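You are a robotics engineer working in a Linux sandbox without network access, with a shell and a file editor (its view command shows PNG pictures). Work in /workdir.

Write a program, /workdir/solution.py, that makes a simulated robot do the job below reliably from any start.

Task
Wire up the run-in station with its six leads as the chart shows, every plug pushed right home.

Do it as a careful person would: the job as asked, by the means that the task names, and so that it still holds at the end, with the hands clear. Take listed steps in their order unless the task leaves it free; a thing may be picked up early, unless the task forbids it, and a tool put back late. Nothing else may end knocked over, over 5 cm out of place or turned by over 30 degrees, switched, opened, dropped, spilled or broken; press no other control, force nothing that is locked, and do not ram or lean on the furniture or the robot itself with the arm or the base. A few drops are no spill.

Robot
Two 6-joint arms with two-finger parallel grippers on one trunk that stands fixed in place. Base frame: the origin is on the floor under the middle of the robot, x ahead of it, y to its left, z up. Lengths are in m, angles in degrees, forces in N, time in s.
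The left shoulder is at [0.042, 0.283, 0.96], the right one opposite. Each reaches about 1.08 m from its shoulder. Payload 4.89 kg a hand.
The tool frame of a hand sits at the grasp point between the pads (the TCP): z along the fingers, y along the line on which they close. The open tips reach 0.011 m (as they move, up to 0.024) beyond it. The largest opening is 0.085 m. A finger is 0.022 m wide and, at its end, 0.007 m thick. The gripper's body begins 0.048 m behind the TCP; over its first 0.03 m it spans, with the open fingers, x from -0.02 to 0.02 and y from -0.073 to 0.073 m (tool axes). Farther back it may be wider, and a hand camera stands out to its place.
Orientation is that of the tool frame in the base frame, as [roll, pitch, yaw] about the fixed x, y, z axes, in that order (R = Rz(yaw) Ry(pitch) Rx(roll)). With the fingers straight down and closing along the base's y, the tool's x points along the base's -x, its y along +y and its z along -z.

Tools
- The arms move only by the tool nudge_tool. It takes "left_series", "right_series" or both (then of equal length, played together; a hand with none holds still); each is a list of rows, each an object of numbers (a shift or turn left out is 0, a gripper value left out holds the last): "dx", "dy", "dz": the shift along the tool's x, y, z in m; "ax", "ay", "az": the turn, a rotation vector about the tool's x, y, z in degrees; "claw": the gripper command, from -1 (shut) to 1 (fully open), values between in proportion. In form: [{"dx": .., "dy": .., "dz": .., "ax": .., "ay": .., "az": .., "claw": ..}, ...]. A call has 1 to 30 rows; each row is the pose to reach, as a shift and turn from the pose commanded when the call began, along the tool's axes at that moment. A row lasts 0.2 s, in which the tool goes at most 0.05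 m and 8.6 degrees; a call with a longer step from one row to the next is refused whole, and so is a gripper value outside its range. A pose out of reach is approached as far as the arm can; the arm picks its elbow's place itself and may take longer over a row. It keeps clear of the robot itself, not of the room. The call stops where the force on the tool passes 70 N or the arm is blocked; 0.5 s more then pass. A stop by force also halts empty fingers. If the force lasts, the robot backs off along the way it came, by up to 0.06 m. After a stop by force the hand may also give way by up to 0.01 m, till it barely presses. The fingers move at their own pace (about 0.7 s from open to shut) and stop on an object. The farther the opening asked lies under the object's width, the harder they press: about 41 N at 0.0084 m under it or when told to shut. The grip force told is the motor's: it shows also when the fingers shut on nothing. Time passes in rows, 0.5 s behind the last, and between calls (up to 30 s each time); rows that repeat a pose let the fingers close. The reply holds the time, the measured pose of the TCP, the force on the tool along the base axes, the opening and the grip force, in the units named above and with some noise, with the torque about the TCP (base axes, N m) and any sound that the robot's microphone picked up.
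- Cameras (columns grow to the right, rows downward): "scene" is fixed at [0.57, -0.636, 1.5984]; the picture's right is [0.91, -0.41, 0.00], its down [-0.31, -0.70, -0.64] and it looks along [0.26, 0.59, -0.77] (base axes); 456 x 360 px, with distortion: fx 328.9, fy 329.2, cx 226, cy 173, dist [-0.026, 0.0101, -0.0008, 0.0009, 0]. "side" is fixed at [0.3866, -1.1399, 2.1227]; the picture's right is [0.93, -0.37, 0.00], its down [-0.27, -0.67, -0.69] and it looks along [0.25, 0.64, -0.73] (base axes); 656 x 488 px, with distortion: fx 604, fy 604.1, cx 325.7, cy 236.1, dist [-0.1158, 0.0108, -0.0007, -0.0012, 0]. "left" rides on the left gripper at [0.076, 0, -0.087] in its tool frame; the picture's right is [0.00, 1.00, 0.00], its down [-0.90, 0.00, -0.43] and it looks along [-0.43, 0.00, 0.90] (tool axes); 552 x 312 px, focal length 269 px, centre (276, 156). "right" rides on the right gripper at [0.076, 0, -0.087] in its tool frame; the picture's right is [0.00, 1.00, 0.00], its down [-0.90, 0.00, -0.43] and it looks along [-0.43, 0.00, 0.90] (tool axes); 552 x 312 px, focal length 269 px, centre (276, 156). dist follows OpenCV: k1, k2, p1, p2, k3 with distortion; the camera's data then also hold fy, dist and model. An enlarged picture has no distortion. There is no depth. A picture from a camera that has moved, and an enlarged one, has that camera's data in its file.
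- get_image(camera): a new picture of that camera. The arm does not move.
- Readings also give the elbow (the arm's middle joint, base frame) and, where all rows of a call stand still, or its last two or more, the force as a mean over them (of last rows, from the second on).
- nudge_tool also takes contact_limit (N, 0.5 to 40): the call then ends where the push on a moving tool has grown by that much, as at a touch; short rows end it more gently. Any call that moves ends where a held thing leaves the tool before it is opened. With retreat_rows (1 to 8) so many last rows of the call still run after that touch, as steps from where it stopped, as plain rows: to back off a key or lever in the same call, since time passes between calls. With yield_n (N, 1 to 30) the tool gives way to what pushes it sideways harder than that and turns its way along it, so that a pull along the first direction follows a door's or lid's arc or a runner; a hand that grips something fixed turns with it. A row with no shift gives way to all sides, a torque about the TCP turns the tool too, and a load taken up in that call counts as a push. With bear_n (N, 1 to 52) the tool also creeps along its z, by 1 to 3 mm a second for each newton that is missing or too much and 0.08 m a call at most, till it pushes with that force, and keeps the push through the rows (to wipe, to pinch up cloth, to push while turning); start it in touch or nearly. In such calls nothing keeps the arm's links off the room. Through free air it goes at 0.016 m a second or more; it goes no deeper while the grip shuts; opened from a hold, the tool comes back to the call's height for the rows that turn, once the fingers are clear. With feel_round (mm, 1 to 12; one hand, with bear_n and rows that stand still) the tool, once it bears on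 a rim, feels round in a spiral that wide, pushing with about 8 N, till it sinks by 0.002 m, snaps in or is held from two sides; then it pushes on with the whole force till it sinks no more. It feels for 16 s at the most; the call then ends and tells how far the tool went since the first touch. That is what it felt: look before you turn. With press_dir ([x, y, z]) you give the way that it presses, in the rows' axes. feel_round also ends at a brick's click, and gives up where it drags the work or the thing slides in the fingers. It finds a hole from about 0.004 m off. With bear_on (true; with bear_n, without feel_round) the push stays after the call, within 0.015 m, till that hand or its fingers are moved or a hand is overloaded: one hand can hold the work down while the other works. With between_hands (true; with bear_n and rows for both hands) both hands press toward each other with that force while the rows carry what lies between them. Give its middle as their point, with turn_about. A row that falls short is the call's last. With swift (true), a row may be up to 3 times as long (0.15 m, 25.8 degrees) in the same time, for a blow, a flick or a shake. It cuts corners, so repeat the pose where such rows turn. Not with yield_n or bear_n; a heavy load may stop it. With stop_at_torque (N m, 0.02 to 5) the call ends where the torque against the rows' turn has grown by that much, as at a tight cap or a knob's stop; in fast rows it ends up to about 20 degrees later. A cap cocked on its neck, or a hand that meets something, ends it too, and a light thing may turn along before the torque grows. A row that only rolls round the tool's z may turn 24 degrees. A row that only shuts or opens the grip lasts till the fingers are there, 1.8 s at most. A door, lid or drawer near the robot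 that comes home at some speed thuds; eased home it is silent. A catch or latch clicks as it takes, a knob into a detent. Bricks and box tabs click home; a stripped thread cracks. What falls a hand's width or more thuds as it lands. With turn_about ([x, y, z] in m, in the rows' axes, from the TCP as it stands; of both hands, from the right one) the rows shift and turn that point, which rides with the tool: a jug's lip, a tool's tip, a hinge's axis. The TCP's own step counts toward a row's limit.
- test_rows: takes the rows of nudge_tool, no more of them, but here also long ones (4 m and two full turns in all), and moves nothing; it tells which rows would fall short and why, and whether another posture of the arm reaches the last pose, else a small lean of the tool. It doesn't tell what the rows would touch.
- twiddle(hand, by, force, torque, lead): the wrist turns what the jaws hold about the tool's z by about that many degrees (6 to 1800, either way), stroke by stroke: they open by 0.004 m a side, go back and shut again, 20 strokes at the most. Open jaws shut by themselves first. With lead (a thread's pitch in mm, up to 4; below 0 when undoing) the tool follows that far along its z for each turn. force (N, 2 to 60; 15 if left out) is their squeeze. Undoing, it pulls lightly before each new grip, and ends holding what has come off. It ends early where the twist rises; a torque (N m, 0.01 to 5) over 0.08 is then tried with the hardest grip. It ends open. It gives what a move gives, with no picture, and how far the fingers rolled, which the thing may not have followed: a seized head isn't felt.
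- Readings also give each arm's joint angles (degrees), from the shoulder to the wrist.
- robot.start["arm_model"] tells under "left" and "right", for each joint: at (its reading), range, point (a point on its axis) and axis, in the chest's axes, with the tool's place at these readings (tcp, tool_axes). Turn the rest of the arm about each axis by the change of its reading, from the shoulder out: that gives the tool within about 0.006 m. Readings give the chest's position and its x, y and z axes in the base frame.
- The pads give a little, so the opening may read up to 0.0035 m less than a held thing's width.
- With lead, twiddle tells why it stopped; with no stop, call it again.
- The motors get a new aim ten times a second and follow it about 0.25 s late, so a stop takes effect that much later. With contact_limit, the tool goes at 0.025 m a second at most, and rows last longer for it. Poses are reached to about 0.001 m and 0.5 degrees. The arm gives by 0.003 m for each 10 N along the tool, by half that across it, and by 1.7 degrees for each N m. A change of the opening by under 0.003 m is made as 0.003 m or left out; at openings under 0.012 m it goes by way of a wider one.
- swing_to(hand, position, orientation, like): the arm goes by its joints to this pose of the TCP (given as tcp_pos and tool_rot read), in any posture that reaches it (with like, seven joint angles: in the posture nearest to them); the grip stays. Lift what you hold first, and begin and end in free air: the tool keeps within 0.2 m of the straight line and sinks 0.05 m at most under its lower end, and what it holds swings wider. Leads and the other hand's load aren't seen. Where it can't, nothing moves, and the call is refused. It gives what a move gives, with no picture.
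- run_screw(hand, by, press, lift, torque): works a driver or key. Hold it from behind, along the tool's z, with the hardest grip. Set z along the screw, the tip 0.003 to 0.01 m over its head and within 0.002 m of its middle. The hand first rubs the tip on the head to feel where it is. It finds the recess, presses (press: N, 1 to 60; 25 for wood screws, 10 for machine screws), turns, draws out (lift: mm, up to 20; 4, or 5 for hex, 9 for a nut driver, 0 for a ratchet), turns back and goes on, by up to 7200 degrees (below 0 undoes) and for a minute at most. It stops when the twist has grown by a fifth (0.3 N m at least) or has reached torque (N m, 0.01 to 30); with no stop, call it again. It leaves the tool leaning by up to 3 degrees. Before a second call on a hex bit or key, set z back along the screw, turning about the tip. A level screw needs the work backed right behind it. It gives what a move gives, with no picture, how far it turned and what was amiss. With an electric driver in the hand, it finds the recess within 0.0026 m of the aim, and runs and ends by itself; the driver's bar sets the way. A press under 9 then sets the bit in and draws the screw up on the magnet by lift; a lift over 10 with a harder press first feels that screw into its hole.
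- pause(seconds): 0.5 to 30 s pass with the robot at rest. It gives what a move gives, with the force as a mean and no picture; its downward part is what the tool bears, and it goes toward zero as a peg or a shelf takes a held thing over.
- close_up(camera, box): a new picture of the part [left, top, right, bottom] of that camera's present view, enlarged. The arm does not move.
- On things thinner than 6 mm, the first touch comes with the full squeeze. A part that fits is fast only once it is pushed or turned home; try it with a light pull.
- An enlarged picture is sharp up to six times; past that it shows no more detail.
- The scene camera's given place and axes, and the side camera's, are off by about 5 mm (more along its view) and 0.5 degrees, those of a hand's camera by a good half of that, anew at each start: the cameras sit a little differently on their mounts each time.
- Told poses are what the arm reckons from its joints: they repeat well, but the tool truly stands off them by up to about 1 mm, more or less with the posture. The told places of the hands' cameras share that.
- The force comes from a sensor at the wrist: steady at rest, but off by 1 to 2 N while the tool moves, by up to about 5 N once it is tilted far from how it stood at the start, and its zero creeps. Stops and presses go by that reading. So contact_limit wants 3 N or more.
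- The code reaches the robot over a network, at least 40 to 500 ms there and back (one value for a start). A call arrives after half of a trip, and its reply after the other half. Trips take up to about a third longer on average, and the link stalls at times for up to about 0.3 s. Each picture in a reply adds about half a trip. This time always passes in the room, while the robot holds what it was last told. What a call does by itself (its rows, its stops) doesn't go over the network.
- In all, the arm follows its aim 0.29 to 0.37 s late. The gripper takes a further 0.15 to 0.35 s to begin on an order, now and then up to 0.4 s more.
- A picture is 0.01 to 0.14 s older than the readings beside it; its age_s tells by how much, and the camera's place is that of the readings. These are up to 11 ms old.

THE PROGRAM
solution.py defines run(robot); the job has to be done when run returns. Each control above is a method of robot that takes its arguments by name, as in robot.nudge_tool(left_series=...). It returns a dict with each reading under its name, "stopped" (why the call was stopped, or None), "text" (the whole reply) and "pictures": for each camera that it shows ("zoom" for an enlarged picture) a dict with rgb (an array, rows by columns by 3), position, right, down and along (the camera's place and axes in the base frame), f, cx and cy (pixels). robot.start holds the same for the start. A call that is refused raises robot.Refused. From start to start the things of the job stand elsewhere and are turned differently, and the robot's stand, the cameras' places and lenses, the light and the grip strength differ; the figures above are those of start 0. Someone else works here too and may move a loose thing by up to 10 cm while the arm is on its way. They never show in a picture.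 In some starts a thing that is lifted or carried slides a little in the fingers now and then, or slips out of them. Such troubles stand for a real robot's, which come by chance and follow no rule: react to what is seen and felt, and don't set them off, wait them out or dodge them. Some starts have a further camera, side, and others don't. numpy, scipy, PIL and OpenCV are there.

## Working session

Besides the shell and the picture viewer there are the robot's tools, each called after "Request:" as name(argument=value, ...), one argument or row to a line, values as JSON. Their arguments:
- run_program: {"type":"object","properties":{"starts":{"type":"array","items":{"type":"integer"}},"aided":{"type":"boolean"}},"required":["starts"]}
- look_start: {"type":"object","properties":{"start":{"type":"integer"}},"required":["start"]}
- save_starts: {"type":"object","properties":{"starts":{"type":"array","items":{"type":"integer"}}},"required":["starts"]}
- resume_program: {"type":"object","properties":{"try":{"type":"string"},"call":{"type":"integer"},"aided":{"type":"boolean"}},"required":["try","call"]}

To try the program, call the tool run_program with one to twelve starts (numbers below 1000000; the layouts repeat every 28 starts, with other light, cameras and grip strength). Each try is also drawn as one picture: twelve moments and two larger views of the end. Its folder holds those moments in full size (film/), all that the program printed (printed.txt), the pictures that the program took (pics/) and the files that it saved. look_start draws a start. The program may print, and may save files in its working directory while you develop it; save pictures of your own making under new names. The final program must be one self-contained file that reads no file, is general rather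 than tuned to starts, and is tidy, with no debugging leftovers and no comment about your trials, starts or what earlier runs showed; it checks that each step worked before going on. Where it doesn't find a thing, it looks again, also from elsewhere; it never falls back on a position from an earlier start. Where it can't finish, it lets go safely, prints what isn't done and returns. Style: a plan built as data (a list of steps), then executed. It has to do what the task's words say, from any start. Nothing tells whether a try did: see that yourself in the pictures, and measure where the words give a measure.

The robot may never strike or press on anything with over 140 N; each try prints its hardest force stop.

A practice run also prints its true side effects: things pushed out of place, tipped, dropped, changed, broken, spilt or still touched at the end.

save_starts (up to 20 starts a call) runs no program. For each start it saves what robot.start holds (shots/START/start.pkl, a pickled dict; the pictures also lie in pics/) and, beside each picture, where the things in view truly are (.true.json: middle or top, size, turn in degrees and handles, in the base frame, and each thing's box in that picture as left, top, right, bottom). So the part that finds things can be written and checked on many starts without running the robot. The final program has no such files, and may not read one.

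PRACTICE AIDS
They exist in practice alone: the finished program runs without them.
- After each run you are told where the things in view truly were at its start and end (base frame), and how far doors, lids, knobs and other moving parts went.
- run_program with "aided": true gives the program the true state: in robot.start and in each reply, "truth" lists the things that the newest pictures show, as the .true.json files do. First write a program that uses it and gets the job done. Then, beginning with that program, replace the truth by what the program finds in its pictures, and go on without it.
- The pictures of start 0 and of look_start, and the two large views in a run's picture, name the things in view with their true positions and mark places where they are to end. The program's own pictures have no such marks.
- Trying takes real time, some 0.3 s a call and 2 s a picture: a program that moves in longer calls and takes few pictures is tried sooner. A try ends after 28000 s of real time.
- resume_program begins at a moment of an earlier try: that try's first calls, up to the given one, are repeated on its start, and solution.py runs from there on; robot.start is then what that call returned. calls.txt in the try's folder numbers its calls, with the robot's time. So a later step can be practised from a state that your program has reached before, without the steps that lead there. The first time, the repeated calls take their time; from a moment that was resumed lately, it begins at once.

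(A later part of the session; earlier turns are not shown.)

```bash
cd /workdir && cat src/7_moves.py
```

```text
# ------------------------------------------------------ taking hold of a lead

# A way to take a lead: the hand, the tool's pose with the fingertips down on the support,
# and the opening to come down with.
Grip = namedtuple("Grip", "hand pose gap")

NOSE = 0.007            # from a plug's front to the pads, when it is held for plugging in
PLAY = 0.0025           # between a plug and each pad, as the fingers come and go
CARRY_HEIGHT = 0.075
TUG = 9                 # the pull at which a lead counts as caught
GIVE = 0.00027          # how far the arm gives, for each newton against the plug
ASKEW = 32              # the roll from which a plug has to be laid flat


def reaching(point, rotation, gap, support):
    """The tool pose whose axis runs through a point and whose fingertips are just down on a support."""
    pose = frame(point, rotation)
    return pose @ frame([0, 0, (support - lowest(pose, gap)) / rotation[2, 2]])


def raised(pose, height):
    return shifted(pose, [0, 0, height])


def roll_of(plug):
    return (angles(plug.pose)[2] + 90) % 180 - 90


def able_hands(cell, poses):
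    """The hands that reach all these poses, the one at work first."""
    return sorted((hand for hand in cell.hands if all(hand.spare(pose) > 0.008 for pose in poses)),
                  key=lambda hand: hand.parked)


def way_down_is_free(cell, pose, gap):
    boxes = obstacles(cell.plugged)
    return all(clearance(raised(pose, height), gap, boxes, 0.005) > 0.003 for height in (0.004, 0.025, 0.05, 0.08))


def pad_place(plug):
    """The place on a plug's axis, levelled, at which the pads take it for plugging in."""
    return levelled(plug.pose) @ frame([SHAPES[plug.lead].length / 2 - NOSE - PAD_WIDTH / 2, 0, 0])


def plugging_pose(plug, tilt):
    gap = SHAPES[plug.lead].width + 2 * PLAY
    return reaching(pad_place(plug)[:3, 3], fingers_down(angles(plug.pose)[0], tilt), gap, support_of(plug))


def plugging_grip(cell, plug, socket):
    """A grip with which a plug can be taken where it lies and pushed into a socket; else None."""
    gap = max(SHAPES[plug.lead].width, girth(plug)[0]) + 2 * PLAY
    for tilt in (10, 5, 15, 20, 25, 30):
        pose = plugging_pose(plug, tilt)
        home = seated(socket) @ inverse(levelled(plug.pose)) @ pose
        hands = able_hands(cell, [pose, raised(pose, 0.08), home, raised(home, 0.05), shifted(home, [-0.08, 0, 0.06])])
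        if hands and way_down_is_free(cell, pose, gap) and clearance(home, gap, obstacles(cell.plugged), 0.005) > MM:
            return Grip(hands[0], pose, gap)
    return None


def lifting_grip(cell, pose, width, support):
    """A grip, as upright as may be, about a place on a lead that runs along the pose's x; else None."""
    gap = max(width + 2 * PLAY, 0.015)
    for tilt, about in product((0, 10, 20), (0, 180)):
        tool = reaching(pose[:3, 3], fingers_down(angles(pose)[0] + about, tilt), gap, support)
        hands = able_hands(cell, [tool, raised(tool, 0.08)])
        if hands and way_down_is_free(cell, tool, gap):
            return Grip(hands[0], tool, gap)
    return None


def hover(grip, plug):
    """Bring the fingers over a plug and check on it once more. Returns the grip and the plug, corrected."""
    hand = grip.hand
    hand.travel(raised(grip.pose, 0.08), gap=grip.gap, settle=0)
    hand.move(raised(grip.pose, 0.03), stride=0.02, settle=2)
    seen, misfit = fit_plug([hand.picture(plug.pose[:3, 3], 2)], plug, (0.002, 0.003, 0.0003, 0.3, 0.3, 4))
    note('hover', plug.lead, between(plug.pose, seen.pose) * [1e3, 1e3, 1e3, 1, 1, 1], round(misfit, 2))
    if misfit > 0.42 or apart(seen.pose, plug.pose) > 0.006:
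        raise Setback(f"the {plug.lead} plug has moved")
    change = levelled(seen.pose) @ inverse(levelled(plug.pose))
    change[2, 3] = 0
    return grip._replace(pose=change @ grip.pose), seen


def touch_down(hand, pose, height):
    """Lower the hand by way of a height above a pose till it touches. Returns how far above the pose that is."""
    if not hand.move(raised(pose, height), stride=0.005, settle=0, contact_limit=7):
        hand.move(raised(pose, -0.004), stride=0.002, contact_limit=4)
    return hand.pose[2, 3] - pose[2, 3]


def brush_aside(grip):
    """Spread the fingers on the cables they have landed on, to clear the way down."""
    hand, boxes = grip.hand, obstacles(grip.hand.cell.plugged)
    for gap in grip.gap + np.array([0.028, 0.02, 0.012]):
        pose = raised(hand.pose, fingertip(gap) - fingertip(grip.gap) - MM)
        if clearance(pose, gap, boxes, 0.005) > MM:
            hand.nudge([pose] * 5, gap=gap)
            break
    hand.shift([0, 0, 0.014], stride=0.007, settle=0)
    hand.set_gap(grip.gap)


def come_down(grip, top, highest):
    """Lower the fingers about a lead, from its top to at least the highest touch that will do."""
    touch = touch_down(grip.hand, grip.pose, top)
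    if highest < touch < 0.016:
        brush_aside(grip)
        note('brushed', round(touch * 1e3, 1))
        touch = touch_down(grip.hand, grip.pose, top)
    note('touch', round(touch * 1e3, 1), round(highest * 1e3, 1))
    if touch > highest:
        raise Setback("something lies under the fingers")


def shut(hand, least, most):
    """Shut the fingers just above where they touched; the opening has to end within limits."""
    hand.nudge([raised(hand.pose, 0.7 * MM)] * 2)
    hand.holding = True
    hand.set_gap(0)
    note('closed', round(hand.gap * 1e3, 1), hand.reading('gripper_force'))
    if not least < hand.gap < most:
        raise Setback("the fingers did not shut on the lead alone")


def carry(hand, *goals):
    """Move a held lead through some poses, gently enough to notice if it catches or slips out."""
    gap = hand.gap
    stopped = hand.move(*goals, stride=0.03, contact_limit=TUG)
    if hand.gap < 0.6 * gap:
        raise Setback("the lead slipped out of the fingers")
    if stopped or not hand.is_at(goals[-1]):
        raise Setback("the lead could not be carried all the way")


def carry_over(hand, goal, *onward):
    """Lift a held lead over the others and bring it above a pose, then on through further poses."""
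    height = max(CARRY_HEIGHT, lowest(hand.pose, hand.gap) + 0.02)
    carry(hand, raised(hand.pose, height - lowest(hand.pose, hand.gap)))
    carry(hand, *hand.route(raised(goal, height - lowest(goal, hand.gap)), 0.03), *onward)


def let_go(hand):
    """Open the fingers a little and draw them clear."""
    hand.set_gap(max(hand.gap + 2 * PLAY, 0.013))
    hand.holding = False
    hand.move(hand.pose @ frame([0, 0, -0.02]), raised(hand.pose @ frame([0, 0, -0.03]), 0.05), stride=0.015, settle=0)


def lay_down(hand):
    """Lower a held lead on to what lies below it and let go."""
    height = lowest(hand.pose, hand.gap)
    touch_down(hand, raised(hand.pose, -height), min(0.014, height))
    hand.nudge([raised(hand.pose, MM + PLAY * abs(hand.pose[2, 1]))] * 2)
    let_go(hand)


def recover(hand):
    """After a setback: lay down what the hand holds, clear of the units, and lift the hand."""
    height = lowest(hand.pose, hand.gap)
    if hand.holding:
        if hand.gap > CABLE / 2 and height > 0.016 and not UNIT_HEIGHT - 2 * MM < height < UNIT_HEIGHT + 0.006:
            hand.shift([min(0, -0.09 - hand.pose[0, 3]), 0, 0], stride=0.01, contact_limit=2 * TUG)
            lay_down(hand)
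        else:
            let_go(hand)
    elif height < 0.08:
        hand.shift([0, 0, 0.09 - height], stride=0.015)


# ------------------------------------------------------------ setting plugs free

def raking_pose(cell, plug):
    """Where shut fingers can come down behind a plug near the units, or on it: (hand, pose), else None."""
    far = max(transform(plug.pose, np.vstack(plug_parts(plug.lead)))[:, 0])
    x = min(far + 0.002 + PAD_WIDTH / 2, -0.0025 - PAD_WIDTH / 2)
    landing = 0 if x - PAD_WIDTH / 2 > far + MM else girth(plug)[1] - 2 * MM
    boxes = obstacles(cell.plugged)
    for tilt, lean, back in product((0, 5, 10, 20, 35, 50), (0, -15, 15, -30, 30), (0, 2 * MM, 5 * MM)):
        pose = reaching([x - back, plug.pose[1, 3], landing], fingers_down(0, tilt, lean), 0, landing)
        way = [pose, raised(pose, 0.012), shifted(pose, [-0.03, 0, 0]), shifted(pose, [-0.06, 0, 0])]
        hands = able_hands(cell, way + [shifted(pose, [-0.04, 0, 0.09])])
        if hands and all(clearance(p, 0, boxes, 0.005) > 0 for p in way):
            return hands[0], raised(pose, -landing)
    return None


def rake(plug, hand, pose):
    """Draw a plug away from the units with the shut fingers. Returns where it should lie then."""
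    top = plug.pose[2, 3] + girth(plug)[1] / 2
    above = raised(pose, top + 0.010)
    hand.travel(shifted(above, [-0.04, 0, 0.06]), gap=0, settle=0)
    blocked = hand.move(shifted(above, [-0.02, 0, 0]), above, stride=0.015, contact_limit=8)
    touch = top + 0.010 if blocked else touch_down(hand, pose, top + 0.006)
    on_top = touch > top - 0.004
    stroke = max(0.070 + plug.pose[0, 3], 0.015)
    rolls = on_top and SHAPES[plug.lead].round
    if rolls:
        stroke = min(2 * stroke, 2 * (pose[0, 3] + PAD_WIDTH / 2 - plug.pose[0, 3]))
    note('rake', plug.lead, round(touch * 1e3, 1), on_top, round(stroke * 1e3))
    if touch > top + 0.006:
        hand.move(shifted(above, [-0.04, 0, 0.01]), stride=0.015)
        raise Setback("something is in the fingers' way")
    start = raised(hand.pose, -1.5 * MM if on_top else 1.5 * MM)
    hand.move(start, shifted(start, [-stroke - 0.003, 0, 0]), stride=0.005, contact_limit=20)
    hand.move(raised(hand.pose, 0.02), shifted(hand.pose, [-0.02, 0, 0.08]), stride=0.02, settle=0)
    return plug._replace(pose=shifted(plug.pose, [-stroke * (0.5 if rolls else 1), 0, 0]))


def move_aside(cell, socket, grip, places, leans):
    """Carry a held lead so that its plug comes to lie at the first of some places that will do.

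    The hand lays it down with one of some leans. Returns where the plug should lie then.
    """
    plug, hand = cell.loose[socket], grip.hand
    held = inverse(levelled(plug.pose)) @ grip.pose

    def goals():
        for place, lean in product(places, leans):
            goal = place @ frame(rotation=turn(roll=lean)) @ held
            goal = raised(goal, -lowest(goal, grip.gap))
            if (goal[0, 3] > -0.23 and hand in able_hands(cell, [goal, raised(goal, 0.08)])
                    and way_down_is_free(cell, goal, grip.gap)):
                yield place, goal

    choices = list(islice(goals(), 150))
    if not choices:
        raise Setback(f"there is no room for the {plug.lead} plug")
    handy = (choice for choice in choices if plugging_grip(cell, plug._replace(pose=choice[0]), socket))
    place, goal = next(handy, None) or min(choices, key=lambda choice: abs(choice[0][1, 3] - socket.y))
    note('move aside', plug.lead, plug.pose[:3, 3] * 1e3, place[:3, 3] * 1e3, angles(place)[0].round(), leans)
    cell.failures.append((plug.lead, "lay", place))
    carry_over(hand, goal)
    lay_down(hand)
    return plug._replace(pose=place)


def ways_to_free(cell, plug, views, cable):
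    """The ways in which a plug could be moved: (cost, kind, place, grip or stroke)."""
    (width, height), support = girth(plug), support_of(plug)
    ways = []
    for along in (-0.003, 0.003, -0.010, 0.010, -0.017, 0.017):
        pose = levelled(plug.pose) @ frame([along, 0, 0])
        grip = lifting_grip(cell, pose, width, support)
        if grip:
            top = plug.pose[2, 3] - support + height / 2
            over = crowding(views[:2], plug, pose, 0.013, (0, 0.35 * width), [top + CABLE / 2])
            beside = crowding(views[:2], plug, pose, 0.013, (width / 2, grip.gap / 2 + 0.008), [0.002, 0.01, 0.02])
            ways.append((2 * over + 0.1 * beside + 700 * abs(along), "body", pose, grip))
    for index, pose in list(enumerate(cable))[2::3]:
        grip = lifting_grip(cell, pose, CABLE, 0)
        if grip:
            shown = [view for view in views[:2] if view.shows(pose[:3, 3], 40)] or views[2:]
            beside = crowding(shown, plug, pose, 0.014, (0, grip.gap / 2 + 0.008), [0.002, 0.01, 0.02])
            ways.append((25 + 1.2 * index + beside + abs(roll_of(plug)) / 2, "cable", pose, grip))
    stroke = raking_pose(cell, plug) if support == 0 and plug.pose[0, 3] > -0.075 else None
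    return ways + ([(45, "rake", plug.pose, stroke)] if stroke else [])


def set_free(cell, socket, views):
    """Bring a socket's plug to a better place, in the most promising way."""
    plug = cell.loose[socket]
    shape, support = SHAPES[plug.lead], support_of(plug)
    overhead = cell.look([-0.12, np.clip(plug.pose[1, 3], -0.45, 0.45), 0], OVERHEAD, 1.4)
    if overhead is None:
        raise Setback(f"the {plug.lead} plug is out of sight")
    hidden = hidden_mask(overhead, cell.plugged, 0)
    cable = trace_cable(overhead, plug, hidden) if support == 0 else []
    ways = [(cost + 6 * cell.tries[socket, kind] + 25 * cell.tried(plug.lead, kind, place, 0.008), kind, place, way)
            for cost, kind, place, way in ways_to_free(cell, plug, views + [overhead], cable)]
    if not ways:
        raise Setback(f"the {plug.lead} plug cannot be got at")
    note('ways', [(round(w[0]), w[1]) for w in sorted(ways, key=lambda w: w[0])[:5]])
    _, kind, place, way = min(ways, key=lambda way: way[0])
    cell.tries[socket, kind] += 1
    cell.failures.append((plug.lead, kind, place))
    if kind == "rake":
        cell.loose[socket] = rake(plug, *way)
        return
    leans = (0,)
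    if kind == "body":
        way, plug = hover(way, plug)
        cell.loose[socket], height = plug, girth(plug)[1]
        middle = max(plug.pose[2, 3] - support, height / 2)
        come_down(way, middle + height / 2 + 0.005, middle + (0 if shape.round else height / 2 - 0.0035))
        shut(way.hand, shape.height - 0.003, shape.width + 0.0028)
        if abs(roll_of(plug)) > ASKEW:
            flip = (-1) ** cell.tries[socket, "lean"] if abs(roll_of(plug)) > 70 else 1
            leans = -np.sign(roll_of(plug)) * flip * np.array([min(abs(roll_of(plug)), 55), -55])
            cell.tries[socket, "lean"] += 1
    else:
        way.hand.travel(raised(way.pose, 0.08), gap=way.gap, settle=0)
        way.hand.move(raised(way.pose, 0.03), stride=0.02, settle=0)
        come_down(way, 0.011, 0.002)
        shut(way.hand, 0.0005, CABLE + 0.002)
    cell.loose[socket] = move_aside(cell, socket, way, free_places(cell, socket, overhead, hidden), leans)


# ------------------------------------------------------------------ plugging in

FLUSH = 0.0012          # how far a plug that is home may seem to stand out


def pick_up(grip, plug):
    """Take a plug deep between the pads. Returns its pose in the tool frame, or None if they cannot get down."""
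    hand, shape = grip.hand, SHAPES[plug.lead]
    grip, plug = hover(grip, plug)
    height = girth(plug)[1]
    touch = touch_down(hand, grip.pose, height + 0.004)
    note('touch', round(touch * 1e3, 1))
    if touch > 0.002:
        hand.move(raised(grip.pose, 0.08), stride=0.02, settle=0)
        return None
    shut(hand, shape.width - 0.002, shape.width + 0.002)
    lying = levelled(plug.pose)
    lying[2, 3] = support_of(plug) + np.clip(touch, -MM, MM) + height / 2
    held = inverse(hand.pose) @ lying
    return frame(held[:3, 3] * [1, 0, 1], turn(pitch=np.degrees(np.arcsin(held[2, 0])) - 180))


def waiting_pose(held, socket):
    """The tool's pose before a socket at which its camera sees the held plug against the table."""
    height = 0.05
    eye = transform(inverse(held), CAMERA[:3, 3]) - [SHAPES[socket.lead].length / 2 + SHAPES[socket.lead].tip, 0, 0]
    back = SHAPES[socket.lead].tip + 0.012 - height * eye[0] / eye[2]
    return shifted(seated(socket), [-back, 0, height - SOCKET_HEIGHT]) @ inverse(held)


def check_hold(hand, held, socket, trust):
    """See how a plug lies in the fingers by now. Returns its pose in the tool frame."""
    shape = SHAPES[socket.lead]
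    plug = Plug(socket.lead, hand.pose @ held)
    doubt = (0.0015, 0.0005, 0.0008, 0.1 if shape.round else 5, 1.5, 0.7)
    seen, misfit = fit_plug([hand.picture(plug.pose[:3, 3], 3)], plug, doubt, held=True)
    change = between(plug.pose, seen.pose)
    note('in hand', plug.lead, change * [1e3, 1e3, 1e3, 1, 1, 1], round(misfit, 2), held[:3, 3] * 1e3, round(angles(held)[1], 1))
    if misfit > 0.5:
        raise Setback(f"the {plug.lead} plug lies badly in the fingers")
    return held @ twist(change * (1 if trust else np.array([0, 0, 0, 1, 0, 0])))


def aim(hand, held, socket):
    """Bring a held plug in front of its socket by the hand's camera. Returns the tool's pose for it to be home."""
    tip = SHAPES[socket.lead].tip
    home = seated(socket) @ inverse(held)
    if clearance(home, hand.gap, obstacles(hand.cell.plugged), 0.005) < -MM:
        raise Setback(f"the {socket.lead} plug lies badly in the fingers")
    carry(hand, shifted(home, [-tip - 0.03, 0, 0.012]), shifted(home, [-tip - 0.02, 0, 0]))
    seen = find_socket(hand.picture(mouth(socket), 3), socket, 0.004)
    note('socket', socket.name, None if seen is None else (seen - mouth(socket)) * 1e3)
    return home if seen is None else shifted(home, seen - mouth(socket))


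def steady_force(hand):
    hand.nudge([hand.pose] * 2)
    return hand.force


def enter(hand, home, socket):
    """Lead the tip into the socket, feeling for it if it meets the rim. Returns whether it went in."""
    def depth():
        return hand.pose[0, 3] - home[0, 3] + SHAPES[socket.lead].tip

    snaps = hand.cell.snaps
    hand.move(shifted(home, [0.002, 0, 0]), stride=0.0012, contact_limit=12)
    note('entered', round(depth() * 1e3, 1), (hand.pose[:3, 3] - home[:3, 3]) * 1e3, hand.cell.snaps - snaps)
    if depth() < 0.0025:
        hand.nudge([hand.pose] * 2, bear_n=12, feel_round=4, press_dir=hand.pose[0, :3].tolist())
        note('felt', round(depth() * 1e3, 1), (hand.pose[:3, 3] - home[:3, 3]) * 1e3, hand.force, hand.cell.snaps - snaps)
    return depth() > 0.0025


def press_home(hand, zero, farthest, snaps):
    """Push straight on, ever harder till a snap is heard, and then once more."""
    def press(force, stride):
        missing = force - (zero[0] - hand.force[0])
        way = farthest - hand.pose[0, 3] + GIVE * missing
        if missing > 3 and way > 0:
            hand.shift([way, 0, 0], stride=stride, contact_limit=float(min(missing, 40)))
        note('pressed', force, round((farthest - hand.pose[0, 3]) * 1e3, 1), hand.force - zero, hand.cell.snaps - snaps)

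    for force, stride in ((26, 0.0012), (38, 0.0015), (46, 0.002)):
        if hand.cell.snaps == snaps:
            press(force, stride)
    if hand.cell.snaps > snaps:
        press(18, 0.0012)
    for _ in range(2):
        load = steady_force(hand) - zero
        if np.linalg.norm(load) < 3:
            break
        hand.nudge([shifted(hand.pose, GIVE * load * [1, 0.6, 0.6])] * 2)


def is_held_by_socket(hand):
    """Whether the plug resists a small step to the side."""
    start = hand.pose
    stopped = hand.shift([0, 0.004, 0], stride=0.001, contact_limit=4)
    hand.move(start)
    return bool(stopped)


def insert(cell, hand, held, socket):
    """Carry a held plug to its socket, push it home and let go."""
    carry_over(hand, waiting_pose(held, socket), waiting_pose(held, socket))
    for attempt in range(3):
        held = check_hold(hand, held, socket, attempt > 0)
        home = aim(hand, held, socket)
        carry(hand, shifted(home, [-SHAPES[socket.lead].tip - 0.005, 0, 0]))
        zero, snaps = steady_force(hand), cell.snaps
        if enter(hand, home, socket):
            press_home(hand, zero, home[0, 3] + 0.003, snaps)
            note('seated', (inverse(hand.pose) @ seated(socket))[:3, 3] * 1e3, (hand.pose[:3, 3] - home[:3, 3]) * 1e3)
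            if cell.snaps > snaps or is_held_by_socket(hand):
                break
        hand.move(shifted(hand.pose, [-0.025, 0, 0]), waiting_pose(held, socket), stride=0.01)
    else:
        raise Setback(f"the {socket.lead} plug did not find {socket.name}")
    cell.plugged.add(socket)
    (cell.pressed if cell.snaps > snaps else cell.doubtful).add(socket)
    let_go(hand)


def push_from_behind(cell, socket, out):
    """Shut the fingers behind a plug that stands out of its socket, and push it home by its shoulders."""
    gap, boxes = 0.016, obstacles(cell.plugged - {socket})
    place = mouth(socket) - [SHAPES[socket.lead].length + max(out, 0) + 0.003 + PAD_WIDTH / 2, 0, 0]
    for tilt in (0, 5, 10, 15, 20):
        pose = reaching(place, fingers_down(0, tilt), gap, SOCKET_HEIGHT - 0.005)
        home = shifted(pose, [max(out, 0) + 0.003, 0, 0])
        hands = able_hands(cell, [home, raised(pose, 0.06)])
        if hands and clearance(home, gap, boxes, 0.005) > 2 * MM:
            break
    else:
        raise Setback(f"the plug in {socket.name} cannot be got at")
    hand = hands[0]
    hand.travel(raised(pose, 0.06), gap=gap, settle=0)
    if hand.move(pose, stride=0.01, contact_limit=6):
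        raise Setback("something lies under the fingers")
    zero = steady_force(hand)
    hand.set_gap(0)
    note('from behind', socket.name, round(hand.gap * 1e3, 1))
    there = hand.gap > CABLE
    if there:
        press_home(hand, zero, home[0, 3] + 0.002, cell.snaps)
    let_go(hand)
    return there
```

```bash
cd /workdir && cat src/8_plan.py; cat dev/lib.py dev/ov.py dev/ins.py dev/rakes.py dev/t10.py dev/t11.py; ls runs; nproc; free -g
```

```text
# -------------------------------------------------------------------- the plan

Step = namedtuple("Step", "action socket")
ROUNDS = 40
CLEAN = 12              # square mm of other leads that may show where the fingers go


def hemmed_in(cell, plug):
    """Whether a plug lies where the fingers cannot come down about it."""
    return support_of(plug) > 0 or not way_down_is_free(cell, plugging_pose(plug, 10), SHAPES[plug.lead].width + 0.007)


def lies_ready(plug, views, leeway):
    """Whether a plug lies flat on its support, with no other lead on it or beside it."""
    shape = SHAPES[plug.lead]
    side = shape.width / 2
    beside = crowding(views, plug, pad_place(plug), 0.014, (side, side + PLAY + 0.008), [0.002, 0.01, 0.02])
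    over = crowding(views, plug, levelled(plug.pose), 0.024, (0, side), [shape.height + CABLE / 2, 0.02])
    lifted = plug.pose[2, 3] - support_of(plug) - girth(plug)[1] / 2
    note('crowding', beside, over, round(lifted * 1e3, 1))
    return beside + over <= CLEAN * leeway and abs(roll_of(plug)) < ASKEW and lifted < 0.0025 * leeway


def draw_out(cell, socket):
    """Get a socket's plug away from the units."""
    for _ in range(6):
        plug, views = examine(cell, socket)
        if not hemmed_in(cell, plug):
            return
        set_free(cell, socket, views)
    raise Setback(f"the {socket.lead} plug stays hemmed in")


def connect(cell, socket):
    """Take a socket's plug, after setting it free of the other leads if need be, and push it in."""
    for _ in range(5):
        plug, views = examine(cell, socket)
        grip = plugging_grip(cell, plug, socket)
        if grip and lies_ready(plug, views, 1 + cell.tries[socket, "body"]):
            held = pick_up(grip, plug)
            if held is not None:
                insert(cell, grip.hand, held, socket)
                if len(cell.plugged) == len(SOCKETS):
                    cell.doubtful |= cell.plugged
                return
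        set_free(cell, socket, views)
    raise Setback(f"the {socket.lead} plug stays entangled")


def check(cell, socket):
    """See that a socket's plug is right home, and push it once more if it may not be."""
    out = standing_out(cell, socket)
    while out is not None and (out > FLUSH or socket not in cell.pressed) and cell.tries[socket, "push"] < 3:
        cell.tries[socket, "push"] += 1
        out = standing_out(cell, socket) if push_from_behind(cell, socket, out) else None
        cell.pressed.add(socket)
    cell.doubtful.discard(socket)
    cell.proud.discard(socket)
    if out is None:
        cell.plugged.discard(socket)
        cell.pressed.discard(socket)
    elif out > FLUSH or socket not in cell.pressed:
        cell.proud.add(socket)


def in_order(cell):
    """The sockets whose plugs are in sight, so that a lead is not laid over a plug that is still to be taken."""
    left, order = dict(cell.loose), []

    def cost(socket):
        places = [plug.pose[:2, 3] for other, plug in left.items() if other != socket]
        buried = sum(abs(y - socket.y) < 0.06 and x > -0.16 for x, y in places)
        return 0.2 * buried + abs(left[socket].pose[1, 3]) + 0.3 * cell.tries[socket, connect]

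    while left:
        order.append(min(left, key=cost))
        del left[order[-1]]
    return order


def make_plan(cell):
    """List the steps that are due: checks first, else clearing the strip before the units, else plugging in."""
    if cell.doubtful:
        return [Step(check, socket) for socket in sorted(cell.doubtful, key=lambda socket: socket.y)]
    survey(cell)
    hemmed = [socket for socket, plug in cell.loose.items()
              if hemmed_in(cell, plug) and cell.tries[socket, draw_out] < 3]
    if hemmed:
        return [Step(draw_out, socket) for socket in sorted(hemmed, key=lambda s: cell.loose[s].pose[0, 3])]
    return [Step(connect, socket) for socket in in_order(cell)]


def execute(cell, steps):
    """Carry out steps till one of them casts doubt on a plug."""
    for step in steps:
        cell.tries[step.socket, step.action] += 1
        note('STEP', step.action.__name__, step.socket.name, cell.reply['clock'])
        step.action(cell, step.socket)
        if cell.doubtful and step.action is not check:
            return


def attempt(action, *arguments):
    """Do something; on a setback, say so. Returns whether it went through."""
    try:
        action(*arguments)
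    except Setback as setback:
        note('SETBACK', setback)
        return False
    return True


def run(robot):
    cell = Cell(robot)
    if attempt(locate_station, cell):
        for _ in range(ROUNDS):
            if len(cell.plugged) == len(SOCKETS) and not cell.doubtful:
                break
            if not attempt(lambda: execute(cell, make_plan(cell))):
                for hand in cell.hands:
                    attempt(recover, hand)
    for hand in cell.both:
        attempt(hand.park)
    undone = [socket for socket in SOCKETS if socket not in cell.plugged - cell.doubtful - cell.proud]
    for socket in undone:
        print(f"Not done: the {socket.lead} lead is not home in {socket.name}.")
    if not undone:
        print("All twelve plugs are home.")
import glob,pickle,sys,time,os
sys.path.insert(0,'/workdir/dev')
from sheet import sheet as contact
for _f in sorted(glob.glob('/workdir/src/*.py')): exec(compile(open(_f).read(),_f,'exec'))
def note(*a): print(*a)
np.set_printoptions(precision=1,suppress=True,linewidth=200)
def load(run):
    d=run if run.startswith('/') else sorted(glob.glob(f'/workdir/runs/{run}*'))[-1]
    out=[]
    with open(d+'/views.pkl','rb') as f:
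        while True:
            try: x=pickle.load(f)
            except Exception: break
            v=View.__new__(View); v.maps=v.tone=None; v.__dict__.update(x); v.rgb=cv2.imdecode(x['rgb'],1); v.index=len(out); out.append(v)
    return out
def show(ims,cols=3,scale=1.0,labels=None,flip=False): contact(ims,'/workdir/view/m.png',cols,scale,labels,flip)
def showv(V,cols=3,scale=1.0): show([v.rgb for v in V],cols,scale,[f"{v.index} c{v.call} {v.tag.split('<')[0]}" for v in V],True)
def body_pose(t):
    c=t['name'].split()[0]; sh=SHAPES[c]
    return c, t['pose']@frame([-(sh.tip-RELIEF)/2,0,0])
def draw(v,plug,col=(255,0,255),im=None,k=1):
    im=cv2.resize(v.rgb,None,fx=k,fy=k,interpolation=cv2.INTER_CUBIC) if im is None else im
    for part in plug_parts(plug.lead):
        h=cv2.convexHull(np.int32(((v.project(transform(plug.pose,part))+.5)*k-.5)*16)); cv2.polylines(im,[h],True,col,1,cv2.LINE_AA,4)
    return im
def crop(v,plug,size=.035,out=200,extra=()):
    c=v.project(plug.pose[:3,3]); r=size*v.focal/transform(inverse(v.pose),plug.pose[:3,3])[2]; k=out/2/r
    w=View.__new__(View); w.__dict__.update(v.__dict__); w.focal=v.focal*k; w.centre=(v.centre-c)*k+out/2
    w.rgb=cv2.warpAffine(v.rgb,np.array([[k,0,out/2-k*c[0]],[0,k,out/2-k*c[1]]]),(out,out),flags=cv2.INTER_CUBIC)
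    im=draw(w,plug)
    for p in extra: draw(w,p,(0,255,255),im)
    return im
PAL=dict(black=(90,90,90),white=(255,255,255),red=(255,0,0),blue=(0,80,255),green=(0,220,0),yellow=(255,220,0))
def classes(v): return np.clip(sum(lead_maps(v)[c][...,None]*np.array(PAL[c]) for c in PAL),0,255).astype(np.uint8)
if __name__=='__main__':
    V=load(sys.argv[1]); showv([V[i] for i in eval(sys.argv[2]) if i<len(V)],int(sys.argv[3]),float(sys.argv[4]))
from lib import *
def mosaics(run):
    V=load(run); T=[v for v in V if 'survey' in v.tag and abs(v.point[2])<.01 and abs(abs(v.point[1])-.17)>.01 and abs(v.point[1])<.5]
    G=[];out=[]
    for v in T:
        if G and v.index==G[-1][-1].index+1 and len(G[-1])<3: G[-1].append(v)
        else: G.append([v])
    for T in G:
        s=level_sheet([-.115,0,.005],(1.14,.33),.0012); P=s.points()
        im=np.zeros(s.size[::-1]+(3,),np.uint8); best=np.full(s.size[::-1],9.)
        for v in T:
            f=v.flatten(s); dd=np.abs(P[...,1]-v.point[1]); m=(f.max(-1)>0)&(dd<best); im[m]=f[m]; best[m]=dd[m]
        out.append((im,f'{run[-2:]} c{T[0].call} t{T[0].clock:.0f}'))
    return out
if __name__=='__main__':
    A=[]
    for a in sys.argv[1:]:
        run,_,sel=a.partition(':'); M=mosaics(run); A+=[M[i] for i in eval(sel) if i<len(M)] if sel else M
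    show([a[0] for a in A],2,1,[a[1] for a in A])
import sys,glob,re,collections,numpy as np
np.set_printoptions(precision=1,suppress=True,linewidth=200)
def nums(s): return [float(x) for x in re.findall(r'-?\d+\.?\d*(?:e-?\d+)?',s)]
R=collections.defaultdict(list); odd=[]; SO=collections.defaultdict(list); HV=collections.defaultdict(list); T=[]
for d in sorted(sum([glob.glob(f'/workdir/runs/{a}*') for a in sys.argv[1:]],[])):
    cur=None; lead=None
    for l in open(d+'/notes.txt'):
        w=l.split()
        if w[2]=='hover': HV[w[3]].append(nums(l.split(w[3])[1]))
        if w[2]=='touch' and len(w)==4: T.append(float(w[3]))
        if w[2]=='in':
            lead=w[4]; n=nums(l.split(lead)[1]); cur=dict(ch=n[:6],m=n[6],held=n[7:10],felt=0,f=None,call=w[0],log=[])
        if w[2]=='standing': SO[' '.join(w[4:]).split('[')[0]].append(nums(l.split('[')[1]))
        if cur is None: continue
        if w[2]=='entered': cur['e']=float(w[3]); cur['f']=12 if w[-1]!='0' else None
        if w[2]=='felt': cur['felt']=1; cur['fd']=float(w[3]); cur['f']=12 if w[-1]!='0' else None
        if w[2]=='pressed' and w[-1]!='0' and cur['f'] is None: cur['f']=int(w[3])
        if w[2]=='seated':
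            n=nums(l.split('seated')[1]); R[lead].append(cur['ch']+[cur['m']*100]+n[3:]+[cur['felt'],cur['f'] or 99,cur['e']])
            if cur['felt'] or not cur['f'] or cur['m']>.3: odd.append((d[-2:],cur['call'],lead,cur['ch'],cur['m'],'e',cur['e'],'off',n[3:],cur['f']))
for c,r in R.items():
    r=np.array(r); print(c,len(r),'fit mean',r[:,:7].mean(0),'sd',r[:,:7].std(0),'| off',np.median(r[:,7:10],0),r[:,7:10].std(0),'felt',int(r[:,10].sum()),dict(collections.Counter(r[:,11].astype(int).tolist())))
for c,r in HV.items(): r=np.array(r); print('hover',c,np.median(r[:,[0,1,5]],0),r[:,[0,1,5]].std(0),np.percentile(r[:,6],[50,90,100])*100)
print('touch',np.percentile(T,[0,10,50,90,100]))
print('standing',' | '.join(f"{k}{[(x[0],x[3]) for x in v][:4]}" for k,v in SO.items()))
if '-v' in sys.argv:
    for o in odd: print(*o)
import sys,glob,re
def nums(s): return [float(x) for x in re.findall(r'-?\d+\.?\d*(?:e-?\d+)?',s)]
for d in sorted(sum([glob.glob(f'/workdir/runs/{a}*') for a in sys.argv[1:]],[])):
    N=[l.strip() for l in open(d+'/notes.txt')]; M={int(l.split()[0]):l for l in open(d+'/moves.txt')}
    last=None; seen=set()
    for i,l in enumerate(N):
        w=l.split()
        if w[2]=='examined': last=nums(l.split(w[3])[1])
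        if w[2]=='rake':
            nxt=next((nums(m.split(w[3])[1]) for m in N[i+1:i+3] if m.split()[2]=='examined' and m.split()[3]==w[3]),None)
            m=nums(M[int(w[0])].split('[',1)[1])
            key=(w[3],round(last[0]/3),round(last[1]/9))
            if key in seen: continue
            seen.add(key)
            print(d[-2:],w[0],w[3],'x,y',round(last[0]),round(last[1]),'hd',round(last[3]),'handx',m[0],'tilt',round(m[4]),round(m[5]),'touch',w[4],w[5][0],'stroke',w[6],'->',nxt and (round(nxt[0]-last[0]),round(nxt[5])))
from lib import *
# examine fits with roll hypotheses
ims=[];lab=[]
for run in sys.argv[1:]:
    V=load(run); N=[l.split() for l in open(sorted(glob.glob(f'/workdir/runs/{run}*'))[-1]+'/notes.txt') if 'examined' in l]
    for n in N:
        k=int(n[1][1:]); lead=n[3]; views=V[k-2:k]
        if SHAPES[lead].round: continue
        P=[s for s in SOCKETS if s.name in views[1].plugged]
        F=spot_plugs(views[1],lead,0,views[1].point,(.12,.12),hidden_mask(views[1],P,0))
        if not F: continue
        sc,p=F[0]; R=[]
        t=time.time()
        for roll in (0,90,45,-45):
            q,m=fit_plug(views,laid(lead,p.pose[:3,3],angles(p.pose)[0],roll,0),(.004,.004,.003,8,5,10)); R.append((m,q))
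        m,q=min(R,key=lambda r:r[0])
        T=[t for t in views[1].truth if np.linalg.norm(t['pose'][:2,3]-q.pose[:2,3])<.015]
        print(run[-2:],k,lead,round(sc,2),int(on_edge(p)),[int(r[0]*100) for r in R],q.pose[2,3].round(4)*1e3,angles(q.pose)[1:], (round(T[0]['pose'][2,3]*1e3,1),T[0]['tilt']) if T else '')
        if m>.16 or abs(angles(q.pose)[2])>12: ims+=[crop(v,q) for v in views]; lab+=[f'{run[-2:]} {k}','']
show(ims,8,1,lab,True)
from lib import *
V=load('015_start29')
class R: 
    start={}
cell=Cell(R); cell.hands=cell.both; cell.located=True
for h in cell.both: h.station=V[60].station
k=57; views=V[k-2:k]; over=V[57]; print(over.tag)
F=spot_plugs(views[1],'blue',0,views[1].point,(.14,.14),hidden_mask(views[1],(),0))
plug,m=settle_on(views,F[0][1]); print(plug.pose[:3,3]*1e3,angles(plug.pose),m,girth(plug),roll_of(plug))
s=SOCKETS[2]; cell.loose[s]=plug
hid=hidden_mask(over,(),0); cable=trace_cable(over,plug,hid)
t=time.time(); W=ways_to_free(cell,plug,views+[over],cable); print([(round(w[0]),w[1]) for w in W],time.time()-t)
t=time.time(); P=free_places(cell,s,over,hid); print(P[0][:3,3]*1e3,angles(P[0]),time.time()-t)
print(lies_ready(plug,views,1),hemmed_in(cell,plug),in_order(cell))
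for s in SOCKETS:
    p=laid(s.lead,[-.15,.1],90,0,0); g=plugging_grip(cell,p,s); held=inverse(g.pose)@p.pose
    w=waiting_pose(held,s); print(s.name,(w@held)[:3,3]*1e3,round(angles(held)[1]),end=' | ')
    gap=.016; place=mouth(s)-[SHAPES[s.lead].length+.003+PAD_WIDTH/2,0,0]
    print([round(clearance(shifted(reaching(place,fingers_down(0,t),gap,SOCKET_HEIGHT-.005),[.003,0,0]),gap,obstacles(set(SOCKETS)-{s}),.005)*1e3,1) for t in (0,5,10,15,20)])
t=time.time(); print(raking_pose(cell,laid('green',[-.012,-.28],90,0,0)) is not None,time.time()-t)
cell.plugged=set(DRIVER_SOCKETS); t=time.time(); r=raking_pose(cell,laid('green',[-.03,.0],90,0,0)); print(r and angles(r[1]),time.time()-t)
003_start0
004_start0
005_start0
006_start0
007_start0
008_start0
009_start0
010_start0
010_start14
010_start33
010_start62
011_start0
012_start0
013_start30
013_start31
014_start28
014_start29
014_start32
014_start33
014_start34
014_start35
014_start36
014_start37
014_start38
014_start42
014_start49
014_start55
015_start28
015_start29
015_start35
016_start56
016_start57
016_start58
016_start59
016_start60
016_start61
016_start63
016_start64
2
               total        used        free      shared  buff/cache   available
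Mem:               3           0           3           0           0           3
Swap:              0           0           0
```

```bash
cd /workdir/dev && python ov.py 016_start56:"[0]" 016_start57:"[0]" 016_start58:"[0]" 016_start59:"[0]" 016_start60:"[0]" 016_start61:"[0]" 016_start63:"[0,-1]" && ls ../runs/016_start59 ../runs/016_start59/film | head -40
```

```text
../runs/016_start59:
calls.txt
film
film.png
moves.txt
notes.txt
pics
printed.txt
solution.py
views.pkl

../runs/016_start59/film:
00_0s.png
01_40s.png
02_96s.png
03_147s.png
04_215s.png
05_323s.png
06_505s.png
07_699s.png
08_864s.png
09_1017s.png
10_1253s.png
11_1448s.png
```

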